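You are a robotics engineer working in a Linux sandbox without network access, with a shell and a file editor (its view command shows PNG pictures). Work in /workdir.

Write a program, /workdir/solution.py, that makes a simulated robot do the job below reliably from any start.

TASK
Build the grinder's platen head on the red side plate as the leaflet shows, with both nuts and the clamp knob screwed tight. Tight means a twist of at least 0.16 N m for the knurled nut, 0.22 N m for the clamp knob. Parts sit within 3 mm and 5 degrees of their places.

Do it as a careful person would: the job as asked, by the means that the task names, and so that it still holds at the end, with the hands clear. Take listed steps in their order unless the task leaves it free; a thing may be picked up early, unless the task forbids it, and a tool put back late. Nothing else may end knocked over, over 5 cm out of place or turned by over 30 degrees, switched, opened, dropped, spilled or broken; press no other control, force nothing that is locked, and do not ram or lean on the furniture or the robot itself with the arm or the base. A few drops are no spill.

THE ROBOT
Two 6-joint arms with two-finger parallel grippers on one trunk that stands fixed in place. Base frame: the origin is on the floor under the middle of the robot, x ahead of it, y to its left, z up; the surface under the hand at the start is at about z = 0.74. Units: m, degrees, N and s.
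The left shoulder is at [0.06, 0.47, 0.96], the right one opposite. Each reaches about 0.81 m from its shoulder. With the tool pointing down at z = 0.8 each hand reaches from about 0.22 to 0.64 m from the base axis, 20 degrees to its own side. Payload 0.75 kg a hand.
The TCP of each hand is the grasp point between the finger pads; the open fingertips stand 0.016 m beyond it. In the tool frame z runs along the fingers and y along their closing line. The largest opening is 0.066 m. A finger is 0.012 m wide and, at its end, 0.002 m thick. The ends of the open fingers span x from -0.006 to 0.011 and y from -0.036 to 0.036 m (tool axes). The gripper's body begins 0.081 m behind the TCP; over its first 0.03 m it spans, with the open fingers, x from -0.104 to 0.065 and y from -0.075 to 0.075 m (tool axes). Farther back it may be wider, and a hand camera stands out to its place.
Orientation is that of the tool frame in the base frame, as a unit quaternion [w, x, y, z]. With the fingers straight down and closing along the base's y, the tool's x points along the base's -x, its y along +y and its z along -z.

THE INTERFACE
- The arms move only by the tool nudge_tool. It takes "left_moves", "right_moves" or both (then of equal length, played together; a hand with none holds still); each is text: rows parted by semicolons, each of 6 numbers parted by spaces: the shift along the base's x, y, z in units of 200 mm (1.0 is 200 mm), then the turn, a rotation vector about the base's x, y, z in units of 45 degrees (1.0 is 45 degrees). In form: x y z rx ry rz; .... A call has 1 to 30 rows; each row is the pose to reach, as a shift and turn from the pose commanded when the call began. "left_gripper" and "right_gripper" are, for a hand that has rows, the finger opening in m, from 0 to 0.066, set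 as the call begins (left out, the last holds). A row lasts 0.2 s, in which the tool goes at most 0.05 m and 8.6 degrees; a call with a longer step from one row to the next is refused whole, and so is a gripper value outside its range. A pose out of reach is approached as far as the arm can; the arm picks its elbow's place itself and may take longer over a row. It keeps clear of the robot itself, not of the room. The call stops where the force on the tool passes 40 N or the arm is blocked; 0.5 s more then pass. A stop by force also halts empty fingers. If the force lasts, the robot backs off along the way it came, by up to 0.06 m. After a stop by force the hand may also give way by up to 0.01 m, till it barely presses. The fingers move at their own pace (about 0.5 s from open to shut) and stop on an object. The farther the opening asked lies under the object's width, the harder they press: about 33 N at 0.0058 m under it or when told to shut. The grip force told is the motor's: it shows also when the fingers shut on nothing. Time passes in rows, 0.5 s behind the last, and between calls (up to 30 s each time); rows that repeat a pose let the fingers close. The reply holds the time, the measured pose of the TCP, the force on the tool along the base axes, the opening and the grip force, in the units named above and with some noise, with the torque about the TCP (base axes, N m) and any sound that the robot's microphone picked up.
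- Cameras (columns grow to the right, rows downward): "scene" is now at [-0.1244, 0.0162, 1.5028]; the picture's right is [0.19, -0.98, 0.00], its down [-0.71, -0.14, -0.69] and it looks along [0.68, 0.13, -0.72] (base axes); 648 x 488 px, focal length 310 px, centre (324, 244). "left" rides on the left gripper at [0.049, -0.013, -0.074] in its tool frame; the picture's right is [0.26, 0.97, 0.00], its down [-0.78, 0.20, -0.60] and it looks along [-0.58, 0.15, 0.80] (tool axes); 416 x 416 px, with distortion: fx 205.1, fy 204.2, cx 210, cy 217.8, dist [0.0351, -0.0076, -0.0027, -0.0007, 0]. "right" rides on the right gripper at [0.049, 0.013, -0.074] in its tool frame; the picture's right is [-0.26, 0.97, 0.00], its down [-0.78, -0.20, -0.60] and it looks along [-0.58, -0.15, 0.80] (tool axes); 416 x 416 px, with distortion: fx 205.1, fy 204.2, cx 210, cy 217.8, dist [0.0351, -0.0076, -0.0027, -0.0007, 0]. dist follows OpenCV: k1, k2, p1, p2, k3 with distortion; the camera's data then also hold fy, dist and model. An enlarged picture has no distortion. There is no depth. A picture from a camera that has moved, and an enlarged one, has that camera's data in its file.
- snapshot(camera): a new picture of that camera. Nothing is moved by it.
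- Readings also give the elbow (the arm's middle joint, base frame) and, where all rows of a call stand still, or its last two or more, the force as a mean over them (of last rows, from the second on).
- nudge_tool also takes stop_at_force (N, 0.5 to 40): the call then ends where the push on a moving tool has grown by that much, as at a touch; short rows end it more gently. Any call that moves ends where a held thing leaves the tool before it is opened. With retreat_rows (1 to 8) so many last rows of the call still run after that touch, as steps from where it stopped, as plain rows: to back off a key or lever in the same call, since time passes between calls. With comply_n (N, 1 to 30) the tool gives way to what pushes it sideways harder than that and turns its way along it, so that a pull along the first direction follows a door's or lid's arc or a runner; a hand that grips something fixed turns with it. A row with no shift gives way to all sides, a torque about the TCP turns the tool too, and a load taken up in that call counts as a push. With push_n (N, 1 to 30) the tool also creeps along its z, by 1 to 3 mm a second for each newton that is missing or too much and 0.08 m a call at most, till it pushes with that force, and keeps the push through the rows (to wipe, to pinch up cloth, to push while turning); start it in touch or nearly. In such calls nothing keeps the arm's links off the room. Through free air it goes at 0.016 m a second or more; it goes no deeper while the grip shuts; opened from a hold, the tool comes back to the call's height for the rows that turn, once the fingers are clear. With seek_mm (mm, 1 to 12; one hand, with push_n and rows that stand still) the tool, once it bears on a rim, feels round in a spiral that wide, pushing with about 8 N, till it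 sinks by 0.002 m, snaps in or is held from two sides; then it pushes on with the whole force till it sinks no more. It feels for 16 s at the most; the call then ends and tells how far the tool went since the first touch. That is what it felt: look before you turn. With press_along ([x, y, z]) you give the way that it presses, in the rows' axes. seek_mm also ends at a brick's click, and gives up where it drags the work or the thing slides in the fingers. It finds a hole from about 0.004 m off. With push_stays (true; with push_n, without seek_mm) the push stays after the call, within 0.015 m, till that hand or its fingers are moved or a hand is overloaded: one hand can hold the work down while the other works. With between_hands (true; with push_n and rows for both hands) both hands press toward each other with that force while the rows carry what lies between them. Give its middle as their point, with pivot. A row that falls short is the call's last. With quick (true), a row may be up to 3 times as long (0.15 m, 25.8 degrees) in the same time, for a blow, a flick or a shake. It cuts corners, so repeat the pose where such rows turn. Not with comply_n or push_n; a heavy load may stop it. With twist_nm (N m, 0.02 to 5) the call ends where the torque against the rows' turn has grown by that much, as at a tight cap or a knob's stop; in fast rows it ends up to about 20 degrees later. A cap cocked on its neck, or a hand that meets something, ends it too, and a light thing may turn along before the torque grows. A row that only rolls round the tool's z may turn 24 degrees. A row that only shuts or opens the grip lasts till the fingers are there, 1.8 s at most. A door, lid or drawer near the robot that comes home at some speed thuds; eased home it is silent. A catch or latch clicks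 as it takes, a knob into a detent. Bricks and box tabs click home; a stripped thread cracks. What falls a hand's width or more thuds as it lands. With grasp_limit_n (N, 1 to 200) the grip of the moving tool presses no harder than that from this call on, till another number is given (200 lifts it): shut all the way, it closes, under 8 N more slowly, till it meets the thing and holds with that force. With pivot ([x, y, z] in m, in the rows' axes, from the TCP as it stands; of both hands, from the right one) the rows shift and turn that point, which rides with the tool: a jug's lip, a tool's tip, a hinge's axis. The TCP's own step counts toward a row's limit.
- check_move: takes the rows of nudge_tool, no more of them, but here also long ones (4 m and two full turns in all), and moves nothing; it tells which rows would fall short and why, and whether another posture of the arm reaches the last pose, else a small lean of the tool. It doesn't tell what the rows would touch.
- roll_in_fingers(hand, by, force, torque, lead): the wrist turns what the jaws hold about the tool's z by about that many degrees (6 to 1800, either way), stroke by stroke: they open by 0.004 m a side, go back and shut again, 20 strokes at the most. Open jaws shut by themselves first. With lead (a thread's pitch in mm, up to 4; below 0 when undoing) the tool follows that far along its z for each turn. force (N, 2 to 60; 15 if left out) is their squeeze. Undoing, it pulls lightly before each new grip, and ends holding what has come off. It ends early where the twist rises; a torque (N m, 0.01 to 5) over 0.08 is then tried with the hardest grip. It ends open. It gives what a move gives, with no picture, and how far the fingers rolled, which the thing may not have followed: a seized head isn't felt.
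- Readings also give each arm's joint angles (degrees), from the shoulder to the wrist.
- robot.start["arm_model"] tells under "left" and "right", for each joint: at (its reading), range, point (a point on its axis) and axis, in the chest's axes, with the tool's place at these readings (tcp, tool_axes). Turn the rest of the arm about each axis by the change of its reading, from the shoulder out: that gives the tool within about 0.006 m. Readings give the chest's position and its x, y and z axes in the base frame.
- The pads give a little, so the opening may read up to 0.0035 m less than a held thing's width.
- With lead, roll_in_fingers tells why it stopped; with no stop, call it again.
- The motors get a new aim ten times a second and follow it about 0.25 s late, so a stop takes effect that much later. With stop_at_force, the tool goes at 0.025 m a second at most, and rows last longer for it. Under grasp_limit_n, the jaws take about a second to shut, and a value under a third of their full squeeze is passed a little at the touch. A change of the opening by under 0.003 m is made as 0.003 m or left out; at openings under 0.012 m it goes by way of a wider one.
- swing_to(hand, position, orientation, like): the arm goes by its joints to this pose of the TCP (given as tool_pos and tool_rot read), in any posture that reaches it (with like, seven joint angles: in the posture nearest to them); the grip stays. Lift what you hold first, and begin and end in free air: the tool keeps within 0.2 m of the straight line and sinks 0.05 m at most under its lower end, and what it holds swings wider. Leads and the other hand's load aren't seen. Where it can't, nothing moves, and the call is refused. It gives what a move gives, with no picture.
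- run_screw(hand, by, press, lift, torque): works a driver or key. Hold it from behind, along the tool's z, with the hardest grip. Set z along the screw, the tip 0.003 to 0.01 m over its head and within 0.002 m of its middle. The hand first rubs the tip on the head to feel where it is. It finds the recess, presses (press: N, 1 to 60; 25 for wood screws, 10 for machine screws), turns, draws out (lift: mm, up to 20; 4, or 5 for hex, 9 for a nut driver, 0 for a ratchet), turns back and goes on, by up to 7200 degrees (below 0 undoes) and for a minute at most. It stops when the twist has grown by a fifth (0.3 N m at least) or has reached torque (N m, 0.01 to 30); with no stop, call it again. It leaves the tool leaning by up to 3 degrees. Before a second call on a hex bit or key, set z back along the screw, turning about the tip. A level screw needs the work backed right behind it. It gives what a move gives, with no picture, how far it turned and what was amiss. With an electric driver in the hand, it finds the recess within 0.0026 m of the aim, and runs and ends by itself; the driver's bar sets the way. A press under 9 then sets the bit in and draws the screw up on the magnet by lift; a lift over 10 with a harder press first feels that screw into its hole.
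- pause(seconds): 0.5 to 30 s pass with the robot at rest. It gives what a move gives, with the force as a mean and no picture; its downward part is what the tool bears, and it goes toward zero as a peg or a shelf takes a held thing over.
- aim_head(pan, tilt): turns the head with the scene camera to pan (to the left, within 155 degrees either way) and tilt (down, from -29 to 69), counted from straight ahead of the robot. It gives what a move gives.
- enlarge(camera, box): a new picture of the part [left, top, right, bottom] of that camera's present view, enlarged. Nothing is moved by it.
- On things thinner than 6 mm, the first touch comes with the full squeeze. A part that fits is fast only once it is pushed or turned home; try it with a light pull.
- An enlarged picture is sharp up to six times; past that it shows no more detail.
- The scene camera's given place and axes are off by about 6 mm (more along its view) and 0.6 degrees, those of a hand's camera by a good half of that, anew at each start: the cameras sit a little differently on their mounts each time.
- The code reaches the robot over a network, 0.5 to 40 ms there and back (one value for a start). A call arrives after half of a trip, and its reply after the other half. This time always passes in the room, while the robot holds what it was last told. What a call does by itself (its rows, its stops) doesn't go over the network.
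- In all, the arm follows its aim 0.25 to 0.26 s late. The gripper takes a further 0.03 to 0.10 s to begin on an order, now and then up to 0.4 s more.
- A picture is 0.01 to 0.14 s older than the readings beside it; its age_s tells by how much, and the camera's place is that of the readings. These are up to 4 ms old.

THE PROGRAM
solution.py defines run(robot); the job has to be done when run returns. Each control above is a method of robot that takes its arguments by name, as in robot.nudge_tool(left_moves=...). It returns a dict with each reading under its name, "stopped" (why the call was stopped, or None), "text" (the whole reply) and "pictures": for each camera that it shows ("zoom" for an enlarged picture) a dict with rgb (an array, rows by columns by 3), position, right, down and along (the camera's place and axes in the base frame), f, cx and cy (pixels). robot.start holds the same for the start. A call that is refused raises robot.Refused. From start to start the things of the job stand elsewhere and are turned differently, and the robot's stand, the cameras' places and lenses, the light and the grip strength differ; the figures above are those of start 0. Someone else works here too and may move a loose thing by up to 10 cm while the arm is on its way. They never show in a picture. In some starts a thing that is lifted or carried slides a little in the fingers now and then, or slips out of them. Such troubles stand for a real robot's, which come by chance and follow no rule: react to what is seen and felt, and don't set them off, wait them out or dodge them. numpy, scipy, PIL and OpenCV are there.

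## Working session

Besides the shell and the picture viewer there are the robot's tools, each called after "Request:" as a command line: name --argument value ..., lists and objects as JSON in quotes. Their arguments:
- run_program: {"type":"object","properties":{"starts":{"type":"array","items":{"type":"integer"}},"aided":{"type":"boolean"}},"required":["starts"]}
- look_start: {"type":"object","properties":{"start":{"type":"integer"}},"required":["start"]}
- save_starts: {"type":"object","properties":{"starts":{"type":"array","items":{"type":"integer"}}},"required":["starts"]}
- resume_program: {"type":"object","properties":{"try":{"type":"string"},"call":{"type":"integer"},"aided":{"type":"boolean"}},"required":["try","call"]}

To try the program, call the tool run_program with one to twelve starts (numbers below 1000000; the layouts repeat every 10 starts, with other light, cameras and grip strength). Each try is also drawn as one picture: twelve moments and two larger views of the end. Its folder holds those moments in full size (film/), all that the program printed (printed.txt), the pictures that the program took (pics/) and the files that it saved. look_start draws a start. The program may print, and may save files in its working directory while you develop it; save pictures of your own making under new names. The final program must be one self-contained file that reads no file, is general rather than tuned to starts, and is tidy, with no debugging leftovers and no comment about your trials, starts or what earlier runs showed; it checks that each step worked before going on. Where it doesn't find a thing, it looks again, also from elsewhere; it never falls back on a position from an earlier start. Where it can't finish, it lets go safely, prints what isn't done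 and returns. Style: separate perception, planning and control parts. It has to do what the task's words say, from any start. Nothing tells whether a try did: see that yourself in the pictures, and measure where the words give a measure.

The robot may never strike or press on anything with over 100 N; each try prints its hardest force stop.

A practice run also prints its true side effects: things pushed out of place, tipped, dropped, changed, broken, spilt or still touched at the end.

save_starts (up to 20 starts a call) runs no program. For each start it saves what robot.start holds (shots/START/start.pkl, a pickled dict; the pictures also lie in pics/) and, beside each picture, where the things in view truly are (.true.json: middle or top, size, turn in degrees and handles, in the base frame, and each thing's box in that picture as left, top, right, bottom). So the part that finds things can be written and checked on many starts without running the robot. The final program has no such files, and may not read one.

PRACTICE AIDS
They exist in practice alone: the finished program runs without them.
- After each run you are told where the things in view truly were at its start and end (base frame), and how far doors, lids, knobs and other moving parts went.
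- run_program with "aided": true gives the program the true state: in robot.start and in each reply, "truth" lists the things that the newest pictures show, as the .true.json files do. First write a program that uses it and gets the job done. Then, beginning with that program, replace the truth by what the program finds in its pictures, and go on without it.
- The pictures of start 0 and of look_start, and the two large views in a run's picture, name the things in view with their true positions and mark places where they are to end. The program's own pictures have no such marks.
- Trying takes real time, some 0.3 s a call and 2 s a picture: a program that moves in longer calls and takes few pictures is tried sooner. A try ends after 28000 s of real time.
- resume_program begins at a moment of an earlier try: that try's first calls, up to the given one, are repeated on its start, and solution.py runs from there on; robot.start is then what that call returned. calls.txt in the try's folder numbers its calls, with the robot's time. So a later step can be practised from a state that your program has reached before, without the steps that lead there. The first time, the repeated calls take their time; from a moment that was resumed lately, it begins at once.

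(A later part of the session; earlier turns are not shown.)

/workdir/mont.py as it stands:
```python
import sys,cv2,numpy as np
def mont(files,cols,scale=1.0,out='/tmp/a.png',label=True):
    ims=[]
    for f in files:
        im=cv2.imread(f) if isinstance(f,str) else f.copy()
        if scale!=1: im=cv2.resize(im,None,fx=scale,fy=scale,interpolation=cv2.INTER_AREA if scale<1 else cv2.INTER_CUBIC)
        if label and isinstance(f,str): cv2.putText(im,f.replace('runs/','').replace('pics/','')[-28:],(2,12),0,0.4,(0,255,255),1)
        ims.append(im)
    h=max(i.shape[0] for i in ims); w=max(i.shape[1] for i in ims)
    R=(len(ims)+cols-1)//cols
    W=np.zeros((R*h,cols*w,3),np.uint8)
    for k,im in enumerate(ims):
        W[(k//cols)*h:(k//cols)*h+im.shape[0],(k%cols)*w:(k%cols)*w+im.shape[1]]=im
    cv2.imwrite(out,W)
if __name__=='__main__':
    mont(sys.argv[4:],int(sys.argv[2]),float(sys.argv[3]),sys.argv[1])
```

View /tmp/a.png

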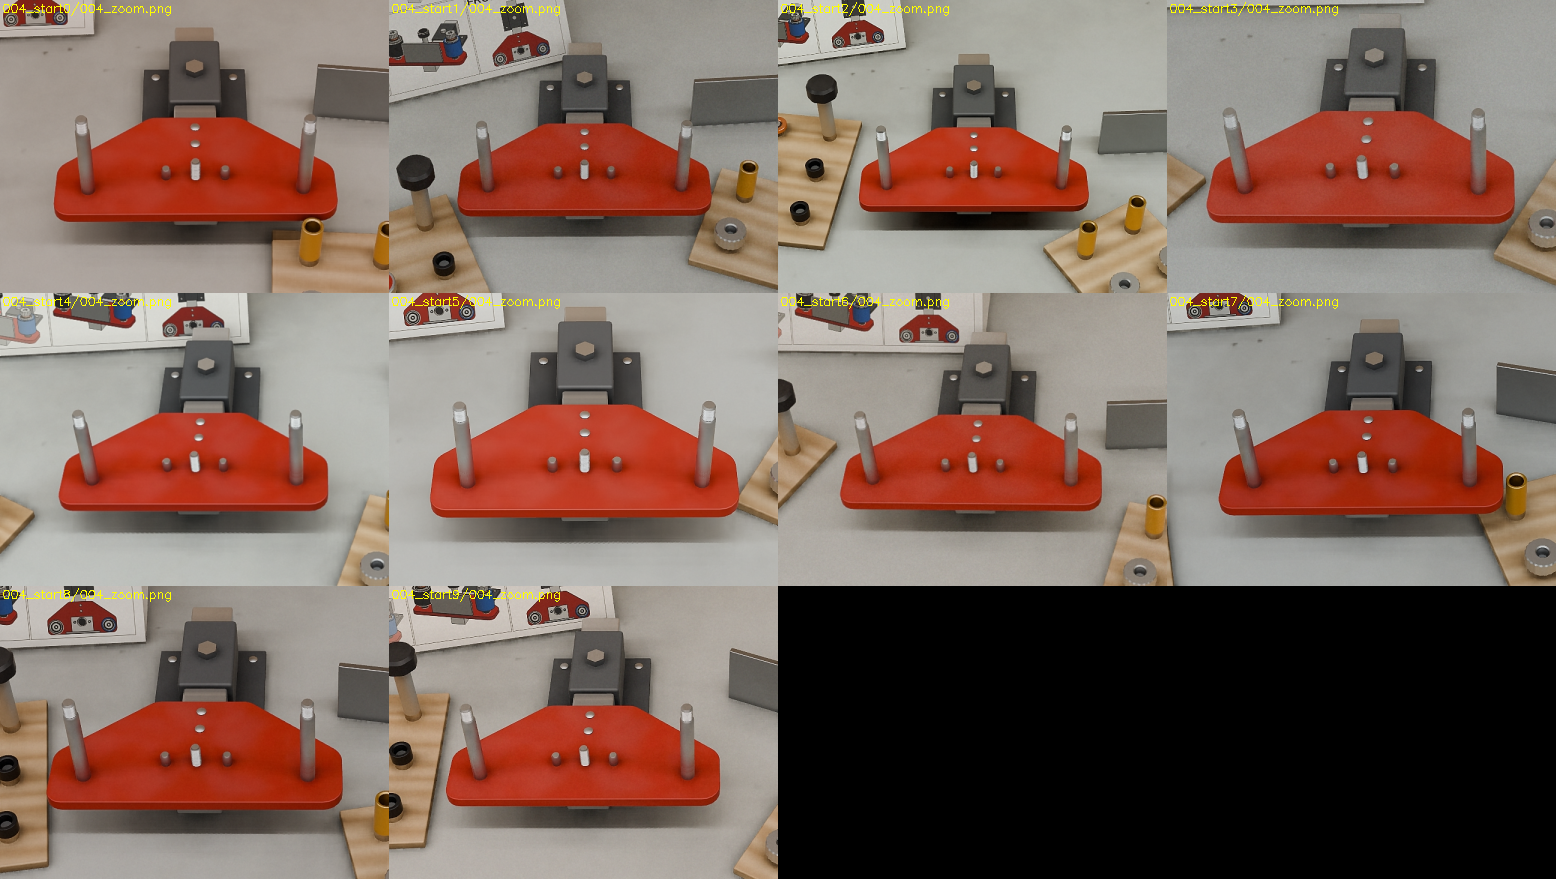

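View /tmp/b.png

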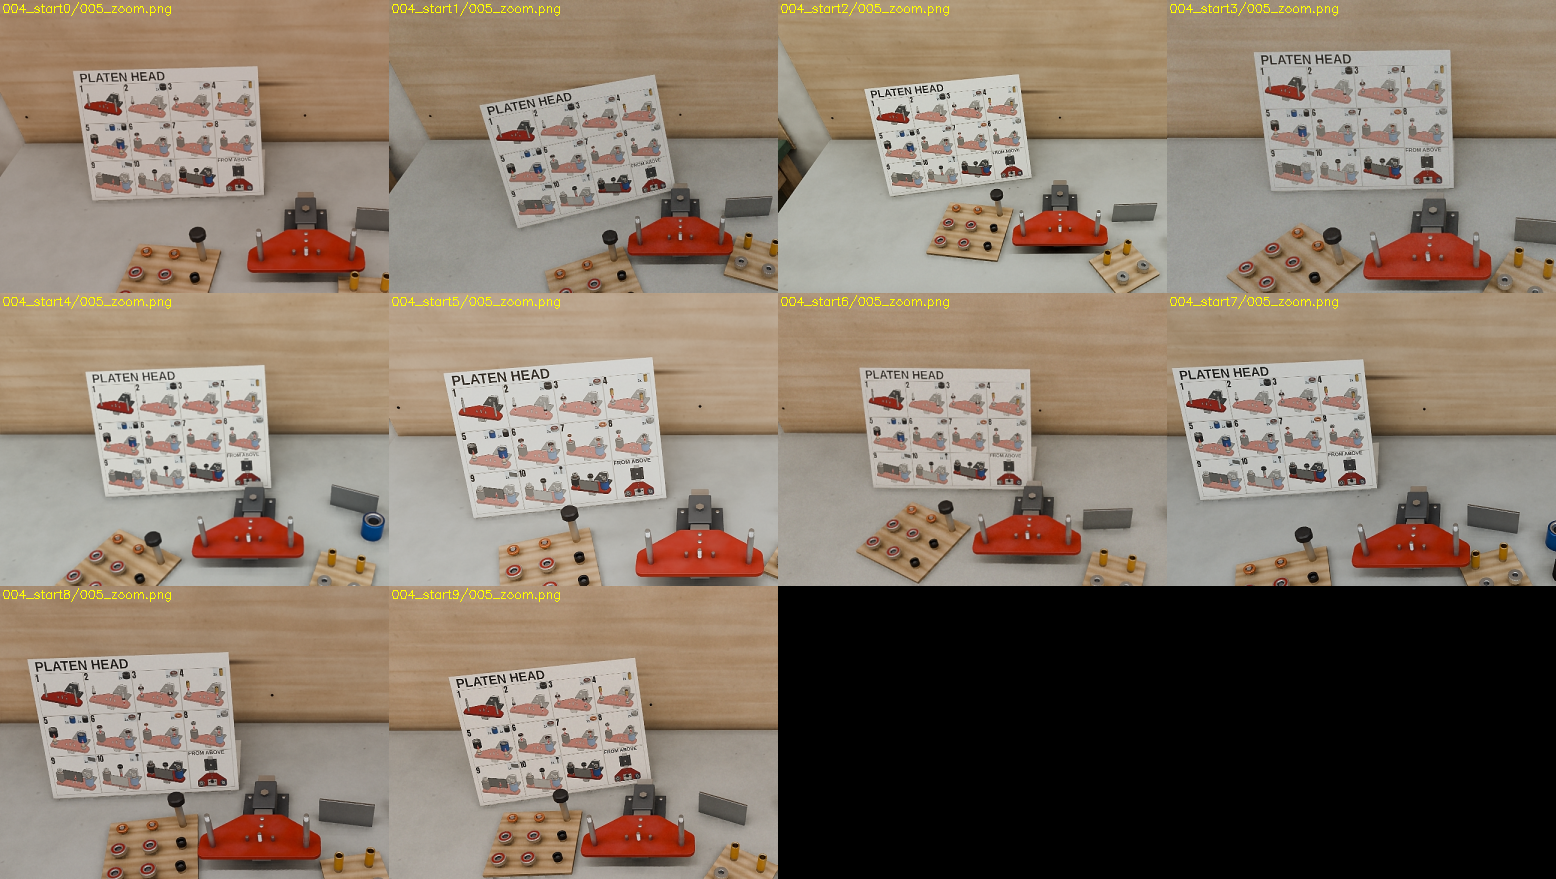

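```bash
cd /workdir && cat > /tmp/t.py <<'EOF'
import json,numpy as np,cv2
# stud base pixel in montage (0.6 scale) per start
P={0:(195,180),1:(584-389,179),2:(974-778,177),3:(1363-1167,178),4:(195,471-293),5:(584-389,471-293),6:(973-778,472-293),7:(1363-1167,472-293),8:(196,765-586),9:(585-389,765-586)}
A={0:((87,190),(305,190)),1:((488-389,189),(682-389,188)),2:((884-778,185),(1063-778,185)),3:((1244-1167,190),(1478-1167,190)),4:((90,482-293),(296,482-293)),5:((465-389,484-293),(704-389,484-293)),6:((870-778,481-293),(1070-778,481-293)),7:((1251-1167,484-293),(1470-1167,484-293)),8:((81,777-586),(307,777-586)),9:((479-389,775-586),(686-389,775-586))}
for s in range(10):
    c=json.load(open(f'runs/004_start{s}/pics/004_zoom.json'))
    def bp(u,z):
        d=np.array(c['along'])+np.array(c['right'])*(u[0]/0.6-c['cx'])/c['f']+np.array(c['down'])*(u[1]/0.6-c['cy'])/c['f']
        return (np.array(c['position'])+d*(z-c['position'][2])/d[2])[:2]
    a,b=bp(A[s][0],0.80),bp(A[s][1],0.80); m=(a+b)/2
    L=np.array([0.06,0.47]);R=np.array([0.06,-0.47])
    n=np.linalg.norm
    print(s,a.round(3),b.round(3),round(n(a-b),4),'L: %.3f %.3f %.3f'%(n(a-L),n(m-L),n(b-L)),'R: %.3f %.3f %.3f'%(n(a-R),n(m-R),n(b-R)))
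EOF
python3 /tmp/t.py
cat > solution.py <<'EOF'
import numpy as np, time, cv2, pickle
from scipy.spatial.transform import Rotation as Rot
def rows(d,n):
    return '; '.join(' '.join('%.4f'%(x*(i+1)/n) for x in d) for i in range(n))
def proj(p,X):
    d=np.array(X)-p['position']
    return np.array([p['cx']+p['f']*d@p['right']/(d@p['along']),p['cy']+p['f']*d@p['down']/(d@p['along'])])
def zoom(robot,p,c,z):
    w,h=648/z/2,488/z/2
    c=np.clip(c,[w,h],[648-w,488-h])
    return robot.enlarge(camera='scene',box=[float(c[0]-w),float(c[1]-h),float(c[0]+w),float(c[1]+h)])
def run(robot):
    s=robot.start
    dl=(np.array([0.35,0.2,1.05])-s['left_tool_pos'])/0.2
    dr=(np.array([0.25,-0.55,1.05])-s['right_tool_pos'])/0.2
    r=robot.nudge_tool(left_moves=rows(list(dl)+[0,0,0],12),right_moves=rows(list(dr)+[0,0,0],12))
    print(robot.check_move(left_moves=rows([0.7,-1.1,-0.8,0,0,0],6))['text'])
    r=robot.aim_head(pan=15,tilt=40)
    r=robot.snapshot(camera='scene'); p=r['pictures']['scene']
    r=robot.nudge_tool(left_moves=rows([0,0,0,0,-1,0],8))
    zoom(robot,p,proj(p,np.array(r['left_tool_pos'])+[-0.06,0,0.06]),3.5)
    r=robot.nudge_tool(left_moves=rows([0,0,0,0,0,-2],12))
    print(r['text'])
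    zoom(robot,p,proj(p,np.array(r['left_tool_pos'])+[0,0.06,0.06]),3.5)
    r=robot.nudge_tool(left_moves=rows([0,0,0,1,0,0],8),left_gripper=0.02)
    zoom(robot,p,proj(p,np.array(r['left_tool_pos'])+[0,0.0,0.08]),3.5)
    print(r['text'])
    robot.snapshot(camera='left')
    r=robot.enlarge(camera='left',box=[150,150,270,270])
    print({k:v for k,v in r['pictures']['zoom'].items() if k!='rgb'},r['pictures']['zoom']['rgb'].shape,list(r.keys()))
EOF
```

```text
0 [0.483 0.08 ] [ 0.483 -0.101] 0.1807 L: 0.575 0.640 0.710 R: 0.694 0.624 0.561
1 [0.494 0.088] [ 0.495 -0.093] 0.181 L: 0.578 0.642 0.711 R: 0.706 0.638 0.575
2 [0.496 0.091] [ 0.496 -0.092] 0.1835 L: 0.577 0.641 0.711 R: 0.710 0.640 0.577
3 [0.489 0.181] [0.489 0.001] 0.1808 L: 0.517 0.573 0.636 R: 0.780 0.706 0.637
4 [0.483 0.191] [0.483 0.01 ] 0.181 L: 0.507 0.562 0.625 R: 0.785 0.710 0.640
5 [0.479 0.089] [ 0.479 -0.094] 0.1832 L: 0.566 0.631 0.703 R: 0.699 0.628 0.563
6 [0.484 0.186] [0.484 0.006] 0.1809 L: 0.510 0.565 0.629 R: 0.782 0.707 0.637
7 [0.478 0.205] [0.477 0.024] 0.1804 L: 0.495 0.548 0.611 R: 0.794 0.718 0.647
8 [0.493 0.18 ] [ 0.494 -0.001] 0.1815 L: 0.521 0.577 0.640 R: 0.782 0.708 0.639
9 [0.477 0.189] [0.476 0.013] 0.1763 L: 0.503 0.557 0.619 R: 0.780 0.707 0.637
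```

Request:
run_program --starts '[0]'

```text
start 0: the program ran to its end; ended at 11 s after 12 calls; force stops 0; side effects: none; picture: runs/005_start0/film.png
truly, at the start (base frame, m): short spacer middle [0.409, 0.233, 0.763], turned -96.0 degrees; sealed bearing middle [0.422, 0.357, 0.762], turned -96.0 degrees; distance sleeve middle [0.452, -0.095, 0.775], turned -93.0 degrees; rubber tyred wheel middle [0.382, -0.292, 0.764], turned -77.0 degrees; sealed bearing middle [0.484, 0.35, 0.762], turned -96.0 degrees; thrust washer middle [0.546, 0.344, 0.759], turned -96.0 degrees; short spacer middle [0.471, 0.227, 0.763], turned -96.0 degrees; sealed bearing middle [0.416, 0.295, 0.762], turned -96.0 degrees; distance sleeve middle [0.449, -0.157, 0.775], turned -93.0 degrees; blue idler wheel middle [0.639, -0.301, 0.764], turned -71.0 degrees; sealed bearing middle [0.478, 0.289, 0.762], turned -96.0 degrees; thrust washer middle [0.539, 0.282, 0.759], turned -96.0 degrees; flat platen middle [0.652, -0.174, 0.772], turned -96.0 degrees; knurled nut middle [0.391, -0.092, 0.764], turned -93.0 degrees; knurled nut middle [0.387, -0.154, 0.764], turned -93.0 degrees; clamp knob middle [0.533, 0.221, 0.795], turned -96.0 degrees
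truly, at the end (base frame, m): short spacer middle [0.409, 0.233, 0.763], turned -96.0 degrees; sealed bearing middle [0.422, 0.357, 0.762], turned -96.0 degrees; distance sleeve middle [0.452, -0.095, 0.775], turned -93.0 degrees; rubber tyred wheel middle [0.382, -0.292, 0.764], turned -77.0 degrees; sealed bearing middle [0.484, 0.35, 0.762], turned -96.0 degrees; thrust washer middle [0.546, 0.344, 0.759], turned -96.0 degrees; short spacer middle [0.471, 0.227, 0.763], turned -96.0 degrees; sealed bearing middle [0.416, 0.295, 0.762], turned -96.0 degrees; distance sleeve middle [0.449, -0.157, 0.775], turned -93.0 degrees; blue idler wheel middle [0.639, -0.301, 0.764], turned -71.0 degrees; sealed bearing middle [0.478, 0.289, 0.762], turned -96.0 degrees; thrust washer middle [0.539, 0.282, 0.759], turned -96.0 degrees; flat platen middle [0.652, -0.174, 0.772], turned -96.0 degrees; knurled nut middle [0.391, -0.092, 0.764], turned -93.0 degrees; knurled nut middle [0.387, -0.154, 0.764], turned -93.0 degrees; clamp knob middle [0.533, 0.221, 0.795], turned -96.0 degrees
left hand would fall short: row 5, 6 (row 5: the arm is stretched; short by 0.039 m and 0.0 degrees; no clear posture reaches the last pose from here)
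clock: 9.2
left_tool_pos: [0.3458, 0.2006, 1.0486]
left_tool_rot: [0.261, 0.652, 0.658, -0.273]
left_ft_force: [-4.0, 1.7, -1.0]
left_ft_torque: [0.03, 0.04, 0.01]
left_opening: 0.066
left_gripper_force: 0.1
left_joint angles: [24.3, -6.4, 0.0, 110.5, 45.6, 63.8, -81.8]
left_elbow: [0.083, 0.46, 1.2649]
right_tool_pos: [0.2499, -0.5478, 1.0526]
right_tool_rot: [-0.009, -0.002, 1.0, 0.003]
right_ft_force: [1.4, 1.2, -1.7]
right_ft_torque: [0.02, -0.07, -0.08]
right_opening: 0.066
right_gripper_force: 0.0
right_joint angles: [-22.2, -28.5, 0.0, 118.5, -0.1, 91.2, -22.4]
right_elbow: [-0.024, -0.4361, 1.2521]
left joints allow a turn about the tool's z of: [90.0, -250.0]
chest position: [-0.0, 0.0, 0.96]
chest axes: [[1.0, 0.0, 0.0], [0.0, 1.0, 0.0], [0.0, 0.0, 1.0]]
head pan, tilt: [14.9, 40.1]
clock: 11.3
left_tool_pos: [0.3493, 0.2023, 1.0505]
left_tool_rot: [-0.009, 0.71, 0.705, -0.004]
left_ft_force: [-3.1, 4.1, -2.3]
left_ft_torque: [0.01, -0.01, -0.05]
left_opening: 0.0196
left_gripper_force: 0.0
left_joint angles: [42.6, 7.4, 0.0, 82.5, 0.4, 91.2, -47.8]
left_elbow: [0.132, 0.404, 1.25]
right_tool_pos: [0.2499, -0.5478, 1.0527]
right_tool_rot: [-0.009, -0.002, 1.0, 0.003]
right_ft_force: [0.4, -0.2, -1.1]
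right_ft_torque: [-0.02, -0.03, -0.04]
right_opening: 0.066
right_gripper_force: 0.0
right_joint angles: [-22.2, -28.6, 0.0, 118.4, -0.1, 91.2, -22.4]
right_elbow: [-0.024, -0.4361, 1.2521]
left joints allow a turn about the tool's z of: [120.0, -220.0]
chest position: [-0.0, 0.0, 0.96]
chest axes: [[1.0, 0.0, 0.0], [0.0, 1.0, 0.0], [0.0, 0.0, 1.0]]
head pan, tilt: [14.9, 40.1]
{'position': array([0.3374, 0.2498, 1.1252]), 'right': array([ 0.9684,  0.249 , -0.0149]), 'down': array([ 0.2104, -0.7835,  0.5848]), 'along': array([ 0.1339, -0.5694, -0.8111]), 'f': 710.5, 'cx': 207.7, 'cy': 234.4, 'age_s': 0.102} (416, 416, 3) ['stopped', 'text', '3.46 times; it has an f, cx and cy of its own', 'pictures']
```

```bash
cd /workdir && ls runs/005_start0/pics | grep png | tr '\n' ' '; python3 mont.py /tmp/a.png 3 0.85 runs/005_start0/pics/00[5-9]*.png runs/005_start0/pics/01*.png
```

```text
000_left.png 000_right.png 000_scene.png 004_scene.png 006_zoom.png 009_zoom.png 011_zoom.png 012_left.png 013_zoom.png 
```

View /tmp/a.png

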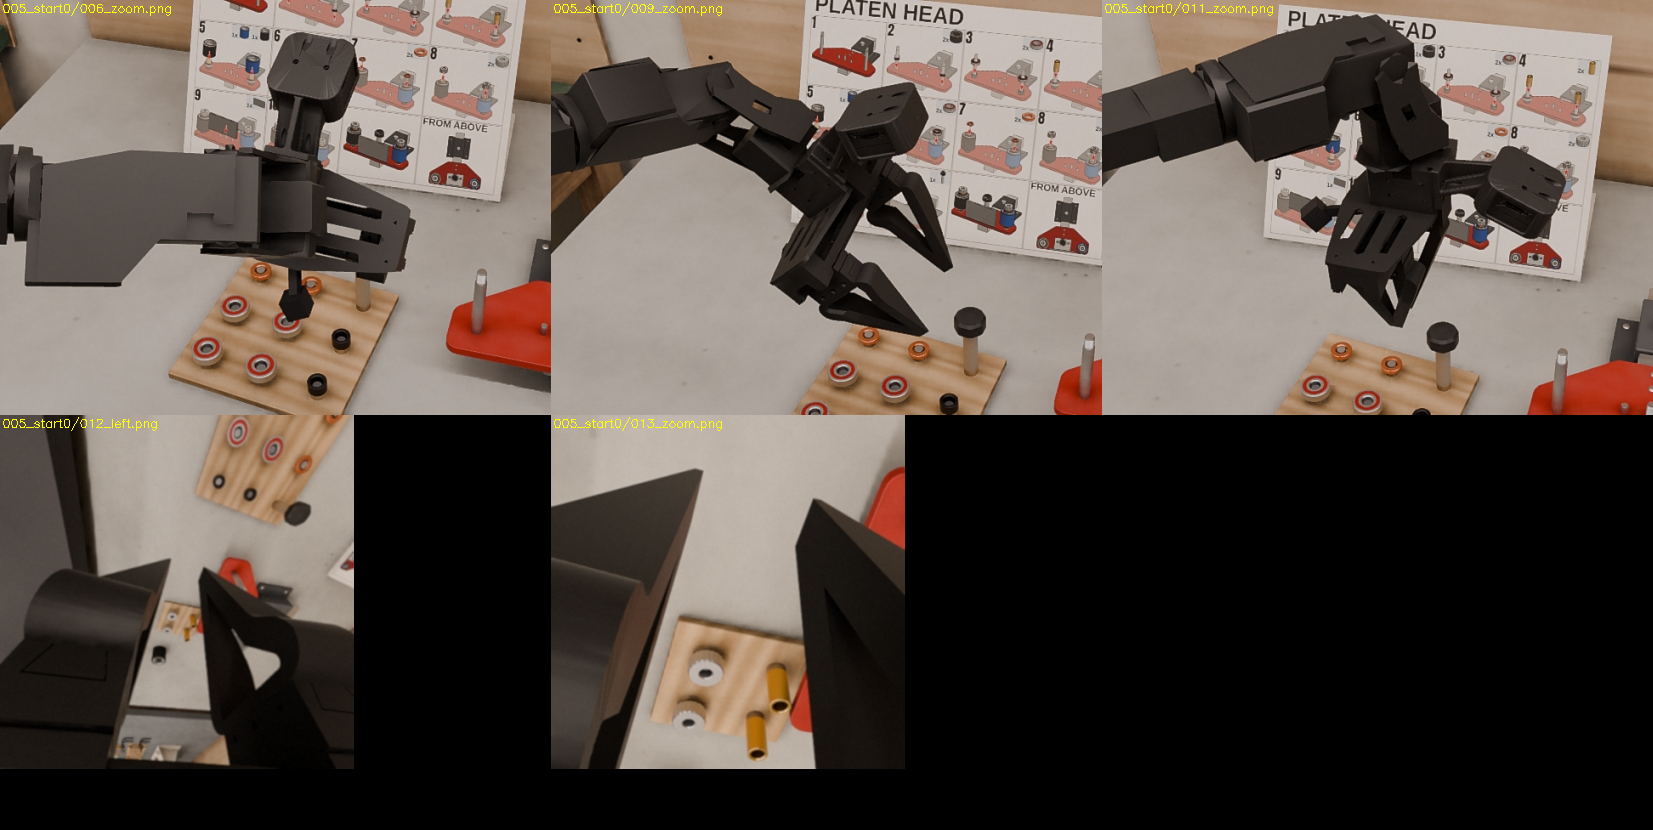

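```bash
cd /workdir
cat > lib0.py <<'EOF'
import numpy as np, time, cv2, pickle
from scipy.spatial.transform import Rotation as Rot
R0=np.diag([-1.,1,-1])
SH={'left':np.array([0.06,0.47,0.96]),'right':np.array([0.06,-0.47,0.96])}
def ori(az,tilt=0,roll=0):
    return (Rot.from_euler('z',az,degrees=True)*Rot.from_euler('y',-tilt,degrees=True)).as_matrix()@R0@Rot.from_euler('z',roll,degrees=True).as_matrix()
def azim(h,p): return np.degrees(np.arctan2(p[1]-SH[h][1],p[0]-SH[h][0]))
def q2R(q): return Rot.from_quat([q[1],q[2],q[3],q[0]]).as_matrix()
class B:
    def __init__(s,robot):
        s.r=robot; s.last=dict(robot.start); s.log=[]; s.n=0
        s.cmd={h:[np.array(robot.start[h+'_tool_pos']),q2R(robot.start[h+'_tool_rot'])] for h in SH}
        s.rec('start',{},robot.start)
    def rec(s,name,kw,r,tag=None):
        e={k:v for k,v in r.items() if k not in('pictures','text')}
        e['name']=name;e['kw']=kw;e['tag']=tag;e['cmd']={h:[c[0].copy(),c[1].copy()] for h,c in s.cmd.items()}
        e['read']={k:v for k,v in s.last.items() if k.startswith(('left_','right_'))}
        e['pics']={}
        for c,p in r.get('pictures',{}).items():
            q=dict(p); q['png']=cv2.imencode('.png',q.pop('rgb'))[1]; e['pics'][c]=q
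        s.log.append(e)
    def call(s,name,tag=None,**kw):
        r=getattr(s.r,name)(**kw)
        s.last.update({k:v for k,v in r.items() if k!='pictures'})
        s.rec(name,kw,r,tag); return r
    def save(s): pickle.dump(s.log,open('log.pkl','wb'))
    def pose(s,h): return np.array(s.last[h+'_tool_pos']),q2R(s.last[h+'_tool_rot'])
    def go(s,h,p,R=None,step=0.04,hold=1,tag=None,**kw):
        p0,Rc=s.cmd[h]; R=Rc if R is None else R
        d=np.array(p)-p0; w=Rot.from_matrix(R@Rc.T).as_rotvec(degrees=True)
        n=int(max(1,np.ceil(np.linalg.norm(d)/step),np.ceil(np.linalg.norm(w)/8)))
        v=np.r_[d/0.2,w/45]
        rows=[v*(i+1)/n for i in range(n)]+[v]*hold
        s.cmd[h]=[np.array(p,float),R]
        return s.call('nudge_tool',tag=tag,**{h+'_moves':'; '.join(' '.join('%.5f'%x for x in r) for r in rows[:30])},**kw)
    def zoom(s,cam,c,z,tag=None):
        W,H=(648,488) if cam=='scene' else (416,416)
        w,h=W/z/2,H/z/2
        c=np.clip(c,[w,h],[W-w,H-h])
        return s.call('enlarge',tag=tag,camera=cam,box=[float(c[0]-w),float(c[1]-h),float(c[0]+w),float(c[1]+h)])
def proj(p,X):
    d=np.array(X)-p['position']
    return np.array([p['cx']+p['f']*d@p['right']/(d@p['along']),p['cy']+p['f']*d@p['down']/(d@p['along'])])
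EOF
cat lib0.py - > solution.py <<'EOF'
def run(robot):
    b=B(robot)
    try: main(b)
    finally: b.save()
def main(b):
    b.go('left',[0.25,0.55,1.05]); b.go('right',[0.25,-0.55,1.05])
    b.call('aim_head',pan=0,tilt=48)
    p=b.call('snapshot',camera='scene')['pictures']['scene']
    b.zoom('scene',proj(p,[0.5,0,0.8]),6,'plate')
    b.zoom('scene',proj(p,[0.47,0.29,0.76]),6,'trayL')
    b.zoom('scene',proj(p,[0.42,-0.18,0.76]),6,'trayR')
    b.zoom('scene',proj(p,[0.64,-0.22,0.76]),6,'platen')
    for h,sg in(('left',1),('right',-1)):
        ax=np.array([0.483,-0.01+0.09*sg])
        k=0
        for (xy,z,tilt,daz) in [(ax+[-0.06,0.06*sg],1.0,0,0),(ax,0.97,5,0),(ax,0.93,5,0),(ax,0.93,15,40*sg),(ax,0.93,10,-40*sg),(ax+[0,-0.09*sg],0.93,22,0),(ax+[0,-0.09*sg],0.88,22,0),(ax+[0,-0.09*sg],0.97,30,0),(ax+[-0.1,-0.05*sg],0.9,10,30*sg),(ax+[-0.1,-0.05*sg],0.85,20,40*sg),(ax+[-0.1,-0.05*sg],1.0,0,40*sg),(ax+[-0.1,0.05*sg],0.95,0,0),(ax+[0,0.1*sg],0.95,0,-40*sg),(ax+[0,0.2*sg],0.9,0,0),(ax+[-0.06,0.2*sg],0.9,0,0),(ax+[-0.06,0.2*sg],0.9,20,0)]:
            az=azim(h,xy)
            R=Rot.from_euler('z',daz,degrees=True).as_matrix()@ori(az,tilt)
            b.go(h,[*xy,z],R,hold=2)
            b.call('snapshot',camera=h,tag='cal')
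            if k in(1,2,6,9): b.zoom(h,[208,170],2.2,'calz')
            k+=1
        if h=='right':
            for xy,z,R in [([0.6,-0.26],0.88,ori(40,10)),([0.62,-0.17],0.9,ori(30,25,90)),([0.66,-0.17],0.88,ori(28,35,160))]:
                b.go(h,[*xy,z],R,hold=2); b.call('snapshot',camera=h,tag='platen'); b.zoom(h,[208,170],2,'platenz')
            b.go(h,[0.5,-0.3,0.95],ori(20,0))
        # small moves
        P=np.array([0.483,-0.01+0.09*sg,0.96]); b.go(h,P,ori(azim(h,P),8),hold=2,tag='sm')
        for d in np.vstack([np.tile(v,(4,1)) for v in np.array([[1,0,0],[-1,0,0],[-1,0,0],[0,1,0],[0,-1,0],[0,-1,0],[0,0,1],[0,0,-1],[0,0,-1]])*0.0015]):
            P=P+d; b.go(h,P,hold=0,tag='sm')
        b.go(h,[0.3,0.5*sg,1.05],ori(0))
EOF
```

```text
(no output)
```

Request:
run_program --starts '[0]' --aided true

```text
start 0: the program ran to its end; ended at 144 s after 166 calls; force stops 0; side effects: none; picture: runs/006_start0/film.png
truly, at the start (base frame, m): short spacer middle [0.409, 0.233, 0.763], turned -96.0 degrees; sealed bearing middle [0.422, 0.357, 0.762], turned -96.0 degrees; distance sleeve middle [0.452, -0.095, 0.775], turned -93.0 degrees; rubber tyred wheel middle [0.382, -0.292, 0.764], turned -77.0 degrees; sealed bearing middle [0.484, 0.35, 0.762], turned -96.0 degrees; thrust washer middle [0.546, 0.344, 0.759], turned -96.0 degrees; short spacer middle [0.471, 0.227, 0.763], turned -96.0 degrees; sealed bearing middle [0.416, 0.295, 0.762], turned -96.0 degrees; distance sleeve middle [0.449, -0.157, 0.775], turned -93.0 degrees; blue idler wheel middle [0.639, -0.301, 0.764], turned -71.0 degrees; sealed bearing middle [0.478, 0.289, 0.762], turned -96.0 degrees; thrust washer middle [0.539, 0.282, 0.759], turned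 -96.0 degrees; flat platen middle [0.652, -0.174, 0.772], turned -96.0 degrees; knurled nut middle [0.391, -0.092, 0.764], turned -93.0 degrees; knurled nut middle [0.387, -0.154, 0.764], turned -93.0 degrees; clamp knob middle [0.533, 0.221, 0.795], turned -96.0 degrees
truly, at the end (base frame, m): short spacer middle [0.409, 0.233, 0.763], turned -96.0 degrees; sealed bearing middle [0.422, 0.357, 0.762], turned -96.0 degrees; distance sleeve middle [0.452, -0.095, 0.775], turned -93.0 degrees; rubber tyred wheel middle [0.382, -0.292, 0.764], turned -77.0 degrees; sealed bearing middle [0.484, 0.35, 0.762], turned -96.0 degrees; thrust washer middle [0.546, 0.344, 0.759], turned -96.0 degrees; short spacer middle [0.471, 0.227, 0.763], turned -96.0 degrees; sealed bearing middle [0.416, 0.295, 0.762], turned -96.0 degrees; distance sleeve middle [0.449, -0.157, 0.775], turned -93.0 degrees; blue idler wheel middle [0.639, -0.301, 0.764], turned -71.0 degrees; sealed bearing middle [0.478, 0.289, 0.762], turned -96.0 degrees; thrust washer middle [0.539, 0.282, 0.759], turned -96.0 degrees; flat platen middle [0.652, -0.174, 0.772], turned -96.0 degrees; knurled nut middle [0.391, -0.092, 0.764], turned -93.0 degrees; knurled nut middle [0.387, -0.154, 0.764], turned -93.0 degrees; clamp knob middle [0.533, 0.221, 0.795], turned -96.0 degrees
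```

```bash
cd /workdir; cat > ld.py <<'EOF'
import pickle,cv2,numpy as np,glob
def load(run):
    L=pickle.load(open(glob.glob(f'runs/{run}*/log.pkl')[0],'rb'))
    for e in L:
        for c,p in e['pics'].items(): p['rgb']=cv2.imdecode(p.pop('png'),1)
    return L
def pics(L,tag=None):
    return [(i,e,c,p) for i,e in enumerate(L) for c,p in e['pics'].items() if tag is None or e['tag'] in tag]
def bgr(p,txt=None):
    im=p['rgb'][...,::-1].copy()
    if txt is not None: cv2.putText(im,str(txt),(2,14),0,0.5,(0,255,255),1)
    return im
EOF
python3 - <<'EOF'
from ld import *; from mont import mont; from lib0 import *
L=load('006')
mont([bgr(p,i) for i,e,c,p in pics(L,['cal']) if c=='left'][:12],4,0.9,'/tmp/a.png')
mont([bgr(p,i) for i,e,c,p in pics(L,['calz','platenz'])],4,1,'/tmp/b.png')
np.set_printoptions(suppress=True,precision=1,linewidth=200)
h='left'
for e in L:
    if e['name']=='nudge_tool' and h+'_moves' in e['kw']:
        p=np.array(e[h+'_tool_pos']);R=q2R(e[h+'_tool_rot']);c=e['cmd'][h]
        print(e['tag'],(c[0]*1000),'err',(p-c[0])*1000,Rot.from_matrix(R@c[1].T).as_rotvec(degrees=True),np.array(e[h+'_ft_force']),np.array(e[h+'_joint angles'])[[0,1,3,4,5,6]],e['stopped'] or '')
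EOF
```

```text
None [ 250.  550. 1050.] err [-3.  -3.   1.4] [-1.1  0.3 -0.1] [-1.9 -3.1 -2.9] [-22.  -29.1 119.1  -0.4  91.2 -22.3] 
None [ 423.  140. 1000.] err [-0.4  2.4 -1.3] [-0.1  1.3  0.5] [-5.1  5.2 -1.8] [41.7 27.5 62.5  0.9 90.8  0. ] 
None [483.  80. 970.] err [ 1.6  2.9 -2.8] [-0.3  1.2  0.4] [-7.2  7.4 -2.2] [42.  48.5 31.4  1.  95.8 -0.1] 
None [483.  80. 930.] err [ 1.2  2.3 -9.5] [-0.   1.6  0.3] [ 6.5 -5.9  1.1] [42.  47.4 42.5  1.  86.3 -0.4] 
None [483.  80. 930.] err [  0.6   2.2 -14.5] [ 0.7  0.8 -0.5] [ 6.  -6.6 -2. ] [ 45.9  40.9  56.5 -10.4  72.9  44.8] 
None [483.  80. 930.] err [-4.  -0.8 -2.8] [ 0.   1.8 -0.5] [-4.7  3.3 -0.4] [ 40.3  44.2  47.5   8.   82.4 -43.5] 
None [483. -10. 930.] err [-1.8  3.5 -6.3] [ 0.2  1.5 -0.5] [-7.1  7.2 -1.3] [48.1 48.8 41.7  1.4 68.7 -1.2] 
None [483. -10. 880.] err [0.  1.3 0.9] [-0.6  0.9 -0.4] [ 1.  -0.9  2.3] [48.1 49.7 48.5  1.5 60.  -1.3] 
None [483. -10. 970.] err [  1.6   1.3 -17.9] [ 0.9  1.7 -0.5] [ 6.4 -7.5  0.1] [48.  42.3 50.3  1.4 59.3 -1.3] 
None [383.  30. 900.] err [  0.    2.7 -10.8] [ 0.8  0.8 -0.6] [ 3.7 -6.  -0.8] [55.4 36.9 68.  -5.3 67.7 32.8] 
None [383.  30. 850.] err [-0.3  3.3 -4.5] [ 0.4  0.5 -0.2] [ 3.1 -4.9 -0.4] [ 58.5  36.3  80.  -17.5  51.2  54. ] 
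None [ 383.   30. 1000.] err [-3.1 -2.2 -2. ] [ 0.3  0.3 -0.3] [-5.7  8.1 -3.3] [ 54.1  45.3  31.3   0.1 103.8  40.1] 
None [383. 130. 950.] err [-2.3 -0.8 -7.1] [ 0.   1.5 -0.1] [ 3.  -4.4 -0.4] [46.3 24.6 78.   1.  78.5 -0.5] 
None [483. 180. 950.] err [-2.8  1.1 -1.4] [-0.   2.   0.1] [-7.1  3.7 -1.1] [ 34.1  34.   61.2   1.2  86.5 -40.5] 
None [483. 280. 900.] err [-2.6 -1.  -6.7] [-0.4  1.4 -0.6] [ 5.9 -2.5 -0.7] [24.  26.3 85.1  1.1 69.8 -1.3] 
None [423. 280. 900.] err [-1.1  1.  -3.2] [-0.4  1.3  0.1] [ 5.4 -2.5 -0.6] [27.1 16.8 99.7  1.  64.6 -0.9] 
None [423. 280. 900.] err [-1.4  1.6 -0.9] [-0.2  1.3 -0.1] [ 4.2 -2.6  0. ] [ 27.    6.3 116.8   1.7  38.1  -1.8] 
sm [483.  80. 960.] err [-0.1  3.8 -3.2] [-0.2  1.3  0.2] [-7.   6.5 -2. ] [42.1 42.9 44.   1.  85.8 -0.4] 
sm [484.5  80.  960. ] err [-0.9  2.8 -4.1] [-0.2  1.3  0.2] [-6.9  6.3 -1.9] [42.1 43.4 43.3  1.  86.1 -0.4] 
sm [486.  80. 960.] err [-1.6  1.9 -4.2] [-0.2  1.3  0.2] [-8.   6.6 -1.9] [42.1 43.9 42.5  1.  86.5 -0.4] 
sm [487.5  80.  960. ] err [-2.8  1.5 -4.2] [-0.2  1.3  0.1] [-8.5  7.3 -1.9] [42.1 44.1 42.1  1.  86.7 -0.5] 
sm [489.  80. 960.] err [-2.9  0.2 -3.9] [-0.2  1.3 -0. ] [-8.3  6.8 -2. ] [42.1 44.8 40.7  1.1 87.3 -0.6] 
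sm [487.5  80.  960. ] err [-1.1  0.1 -3.9] [-0.2  1.2 -0. ] [ 1.7 -1.   0.6] [42.1 44.7 40.9  1.1 87.2 -0.6] 
sm [486.  80. 960.] err [ 0.1  0.3 -6.7] [-0.1  1.3 -0. ] [ 5.1 -4.9  2.1] [42.1 44.7 41.5  1.1 86.8 -0.7] 
sm [484.5  80.  960. ] err [ 1.6  0.4 -6.9] [-0.1  1.3 -0. ] [ 4.8 -5.3  1.1] [42.1 44.7 41.6  1.1 86.7 -0.7] 
sm [483.  80. 960.] err [  1.9   1.5 -11.6] [ 0.2  1.6 -0. ] [ 6.8 -6.9  1.4] [42.1 44.6 42.6  1.1 86.2 -0.7] 
sm [481.5  80.  960. ] err [  2.7   2.  -13.9] [ 0.3  1.7 -0. ] [ 8.9 -7.1  0.8] [42.1 44.5 43.1  1.1 86.  -0.7] 
sm [480.  80. 960.] err [  2.8   3.1 -15. ] [ 0.4  1.9 -0. ] [ 9.3 -7.5  1.1] [42.1 44.1 44.1  1.1 85.5 -0.7] 
sm [478.5  80.  960. ] err [  2.7   3.1 -14.9] [ 0.4  1.9 -0.1] [ 8.9 -7.6  0.5] [42.2 43.7 44.9  1.1 85.2 -0.7] 
sm [477.  80. 960.] err [  2.5   3.2 -15. ] [ 0.4  1.9 -0.1] [ 8.9 -8.4  1.7] [42.3 43.2 45.6  1.1 84.9 -0.5] 
sm [477.   81.5 960. ] err [  1.9   1.9 -14.7] [ 0.4  1.9 -0.1] [ 8.9 -7.2  2. ] [42.3 43.1 45.9  1.1 84.7 -0.5] 
sm [477.  83. 960.] err [  1.1   0.9 -14. ] [ 0.4  1.8 -0.1] [ 9.4 -8.2  0.9] [42.3 42.7 46.6  1.1 84.5 -0.5] 
sm [477.   84.5 960. ] err [  0.6   0.  -14.5] [ 0.4  1.8 -0.1] [ 8.4 -8.5  1.7] [42.3 42.4 47.2  1.1 84.1 -0.5] 
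sm [477.  86. 960.] err [ -0.4  -0.4 -14.1] [ 0.4  1.8 -0.1] [ 7.5 -5.9  0.8] [42.3 41.9 47.9  1.1 83.9 -0.5] 
sm [477.   84.5 960. ] err [ -0.8   1.5 -14. ] [ 0.5  2.  -0.1] [ 0.7 -0.4 -1.4] [42.3 42.  47.8  1.1 84.1 -0.5] 
sm [477.  83. 960.] err [ -0.9   3.  -13.8] [ 0.5  2.  -0.1] [-2.8  1.2 -2.3] [42.3 41.9 47.8  1.1 84.1 -0.5] 
sm [477.   81.5 960. ] err [ -0.2   3.8 -10.9] [ 0.3  1.9 -0.1] [-4.7  4.  -2.1] [42.3 42.  47.2  1.1 84.4 -0.5] 
sm [477.  80. 960.] err [ 0.4  4.6 -8.2] [ 0.1  1.7 -0.1] [-4.5  5.2 -3. ] [42.3 42.  46.7  1.1 84.7 -0.5] 
sm [477.   78.5 960. ] err [ 0.1  4.  -5.6] [-0.1  1.4 -0.2] [-6.2  6.4 -2.1] [42.5 42.  46.1  1.1 84.9 -0.3] 
sm [477.  77. 960.] err [ 0.7  3.9 -3.9] [-0.3  1.3 -0.2] [-5.8  6.8 -2.2] [42.6 42.4 45.2  1.1 85.3 -0.2] 
sm [477.   75.5 960. ] err [-0.1  4.1 -3.3] [-0.3  1.3 -0.2] [-7.7  6.9 -1.1] [42.7 42.5 44.9  1.1 85.5 -0.1] 
sm [477.  74. 960.] err [ 0.5  4.6 -3.4] [-0.3  1.3 -0.2] [-7.4  7.1 -3.5] [42.8 42.9 44.2  1.1 85.7  0. ] 
sm [477.   74.  961.5] err [ 0.1  3.5 -3.2] [-0.3  1.3 -0.2] [-6.5  7.3 -2.3] [42.9 43.1 43.5  1.1 86.3  0.1] 
sm [477.  74. 963.] err [ 0.4  3.2 -3.1] [-0.3  1.3 -0.2] [-7.9  7.8 -2.2] [42.9 43.3 42.8  1.1 86.7  0.1] 
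sm [477.   74.  964.5] err [ 0.2  3.3 -4.6] [-0.3  1.3 -0.2] [-3.3  4.1 -1.3] [42.9 43.3 42.8  1.1 86.8  0.1] 
sm [477.  74. 966.] err [ 0.5  3.1 -4.3] [-0.3  1.3 -0.2] [-7.4  7.2 -2.2] [42.9 43.4 42.3  1.1 87.2  0.1] 
sm [477.   74.  964.5] err [ 0.9  2.6 -2.4] [-0.5  1.2 -0.2] [-0.1 -0.3 -1. ] [42.9 43.4 42.2  1.1 87.1  0.1] 
sm [477.  74. 963.] err [ 1.4  1.9 -0.6] [-0.5  1.1 -0.2] [0.7 0.3 1.8] [42.9 43.4 42.2  1.1 86.8  0.1] 
sm [477.   74.  961.5] err [ 1.7  1.8 -1.6] [-0.6  0.9 -0.2] [ 2.8 -1.9  2.3] [42.9 43.3 42.8  1.1 86.2  0.1] 
sm [477.  74. 960.] err [ 1.8  1.3 -1. ] [-0.7  0.9 -0.2] [ 2.6 -1.7  2. ] [42.9 43.3 43.   1.1 86.   0.1] 
sm [477.   74.  958.5] err [1.9 1.  0.3] [-0.7  0.9 -0.2] [ 1.7 -1.5  1.5] [42.9 43.3 43.   1.1 85.9  0.1] 
sm [477.  74. 957.] err [ 1.4  1.5 -0.9] [-0.6  0.9 -0.2] [ 2.8 -2.8  1.6] [42.9 43.3 43.6  1.1 85.5  0.1] 
sm [477.   74.  955.5] err [ 1.5  1.4 -1.1] [-0.6  0.9 -0.2] [ 3.5 -2.1  2.2] [43.  43.3 43.9  1.1 85.2  0.1] 
sm [477.  74. 954.] err [ 1.5  1.3 -0.9] [-0.6  0.9 -0.2] [ 3.7 -1.8  1.8] [43.  43.3 44.2  1.1 84.9  0.1] 
None [ 300.  500. 1050.] err [ 1.8 -1.6  3.5] [-1.3 -0.1  0. ] [4.3 0.2 1.5] [ -7.7 -21.8 113.2   1.2  88.7  -7.7] 
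```

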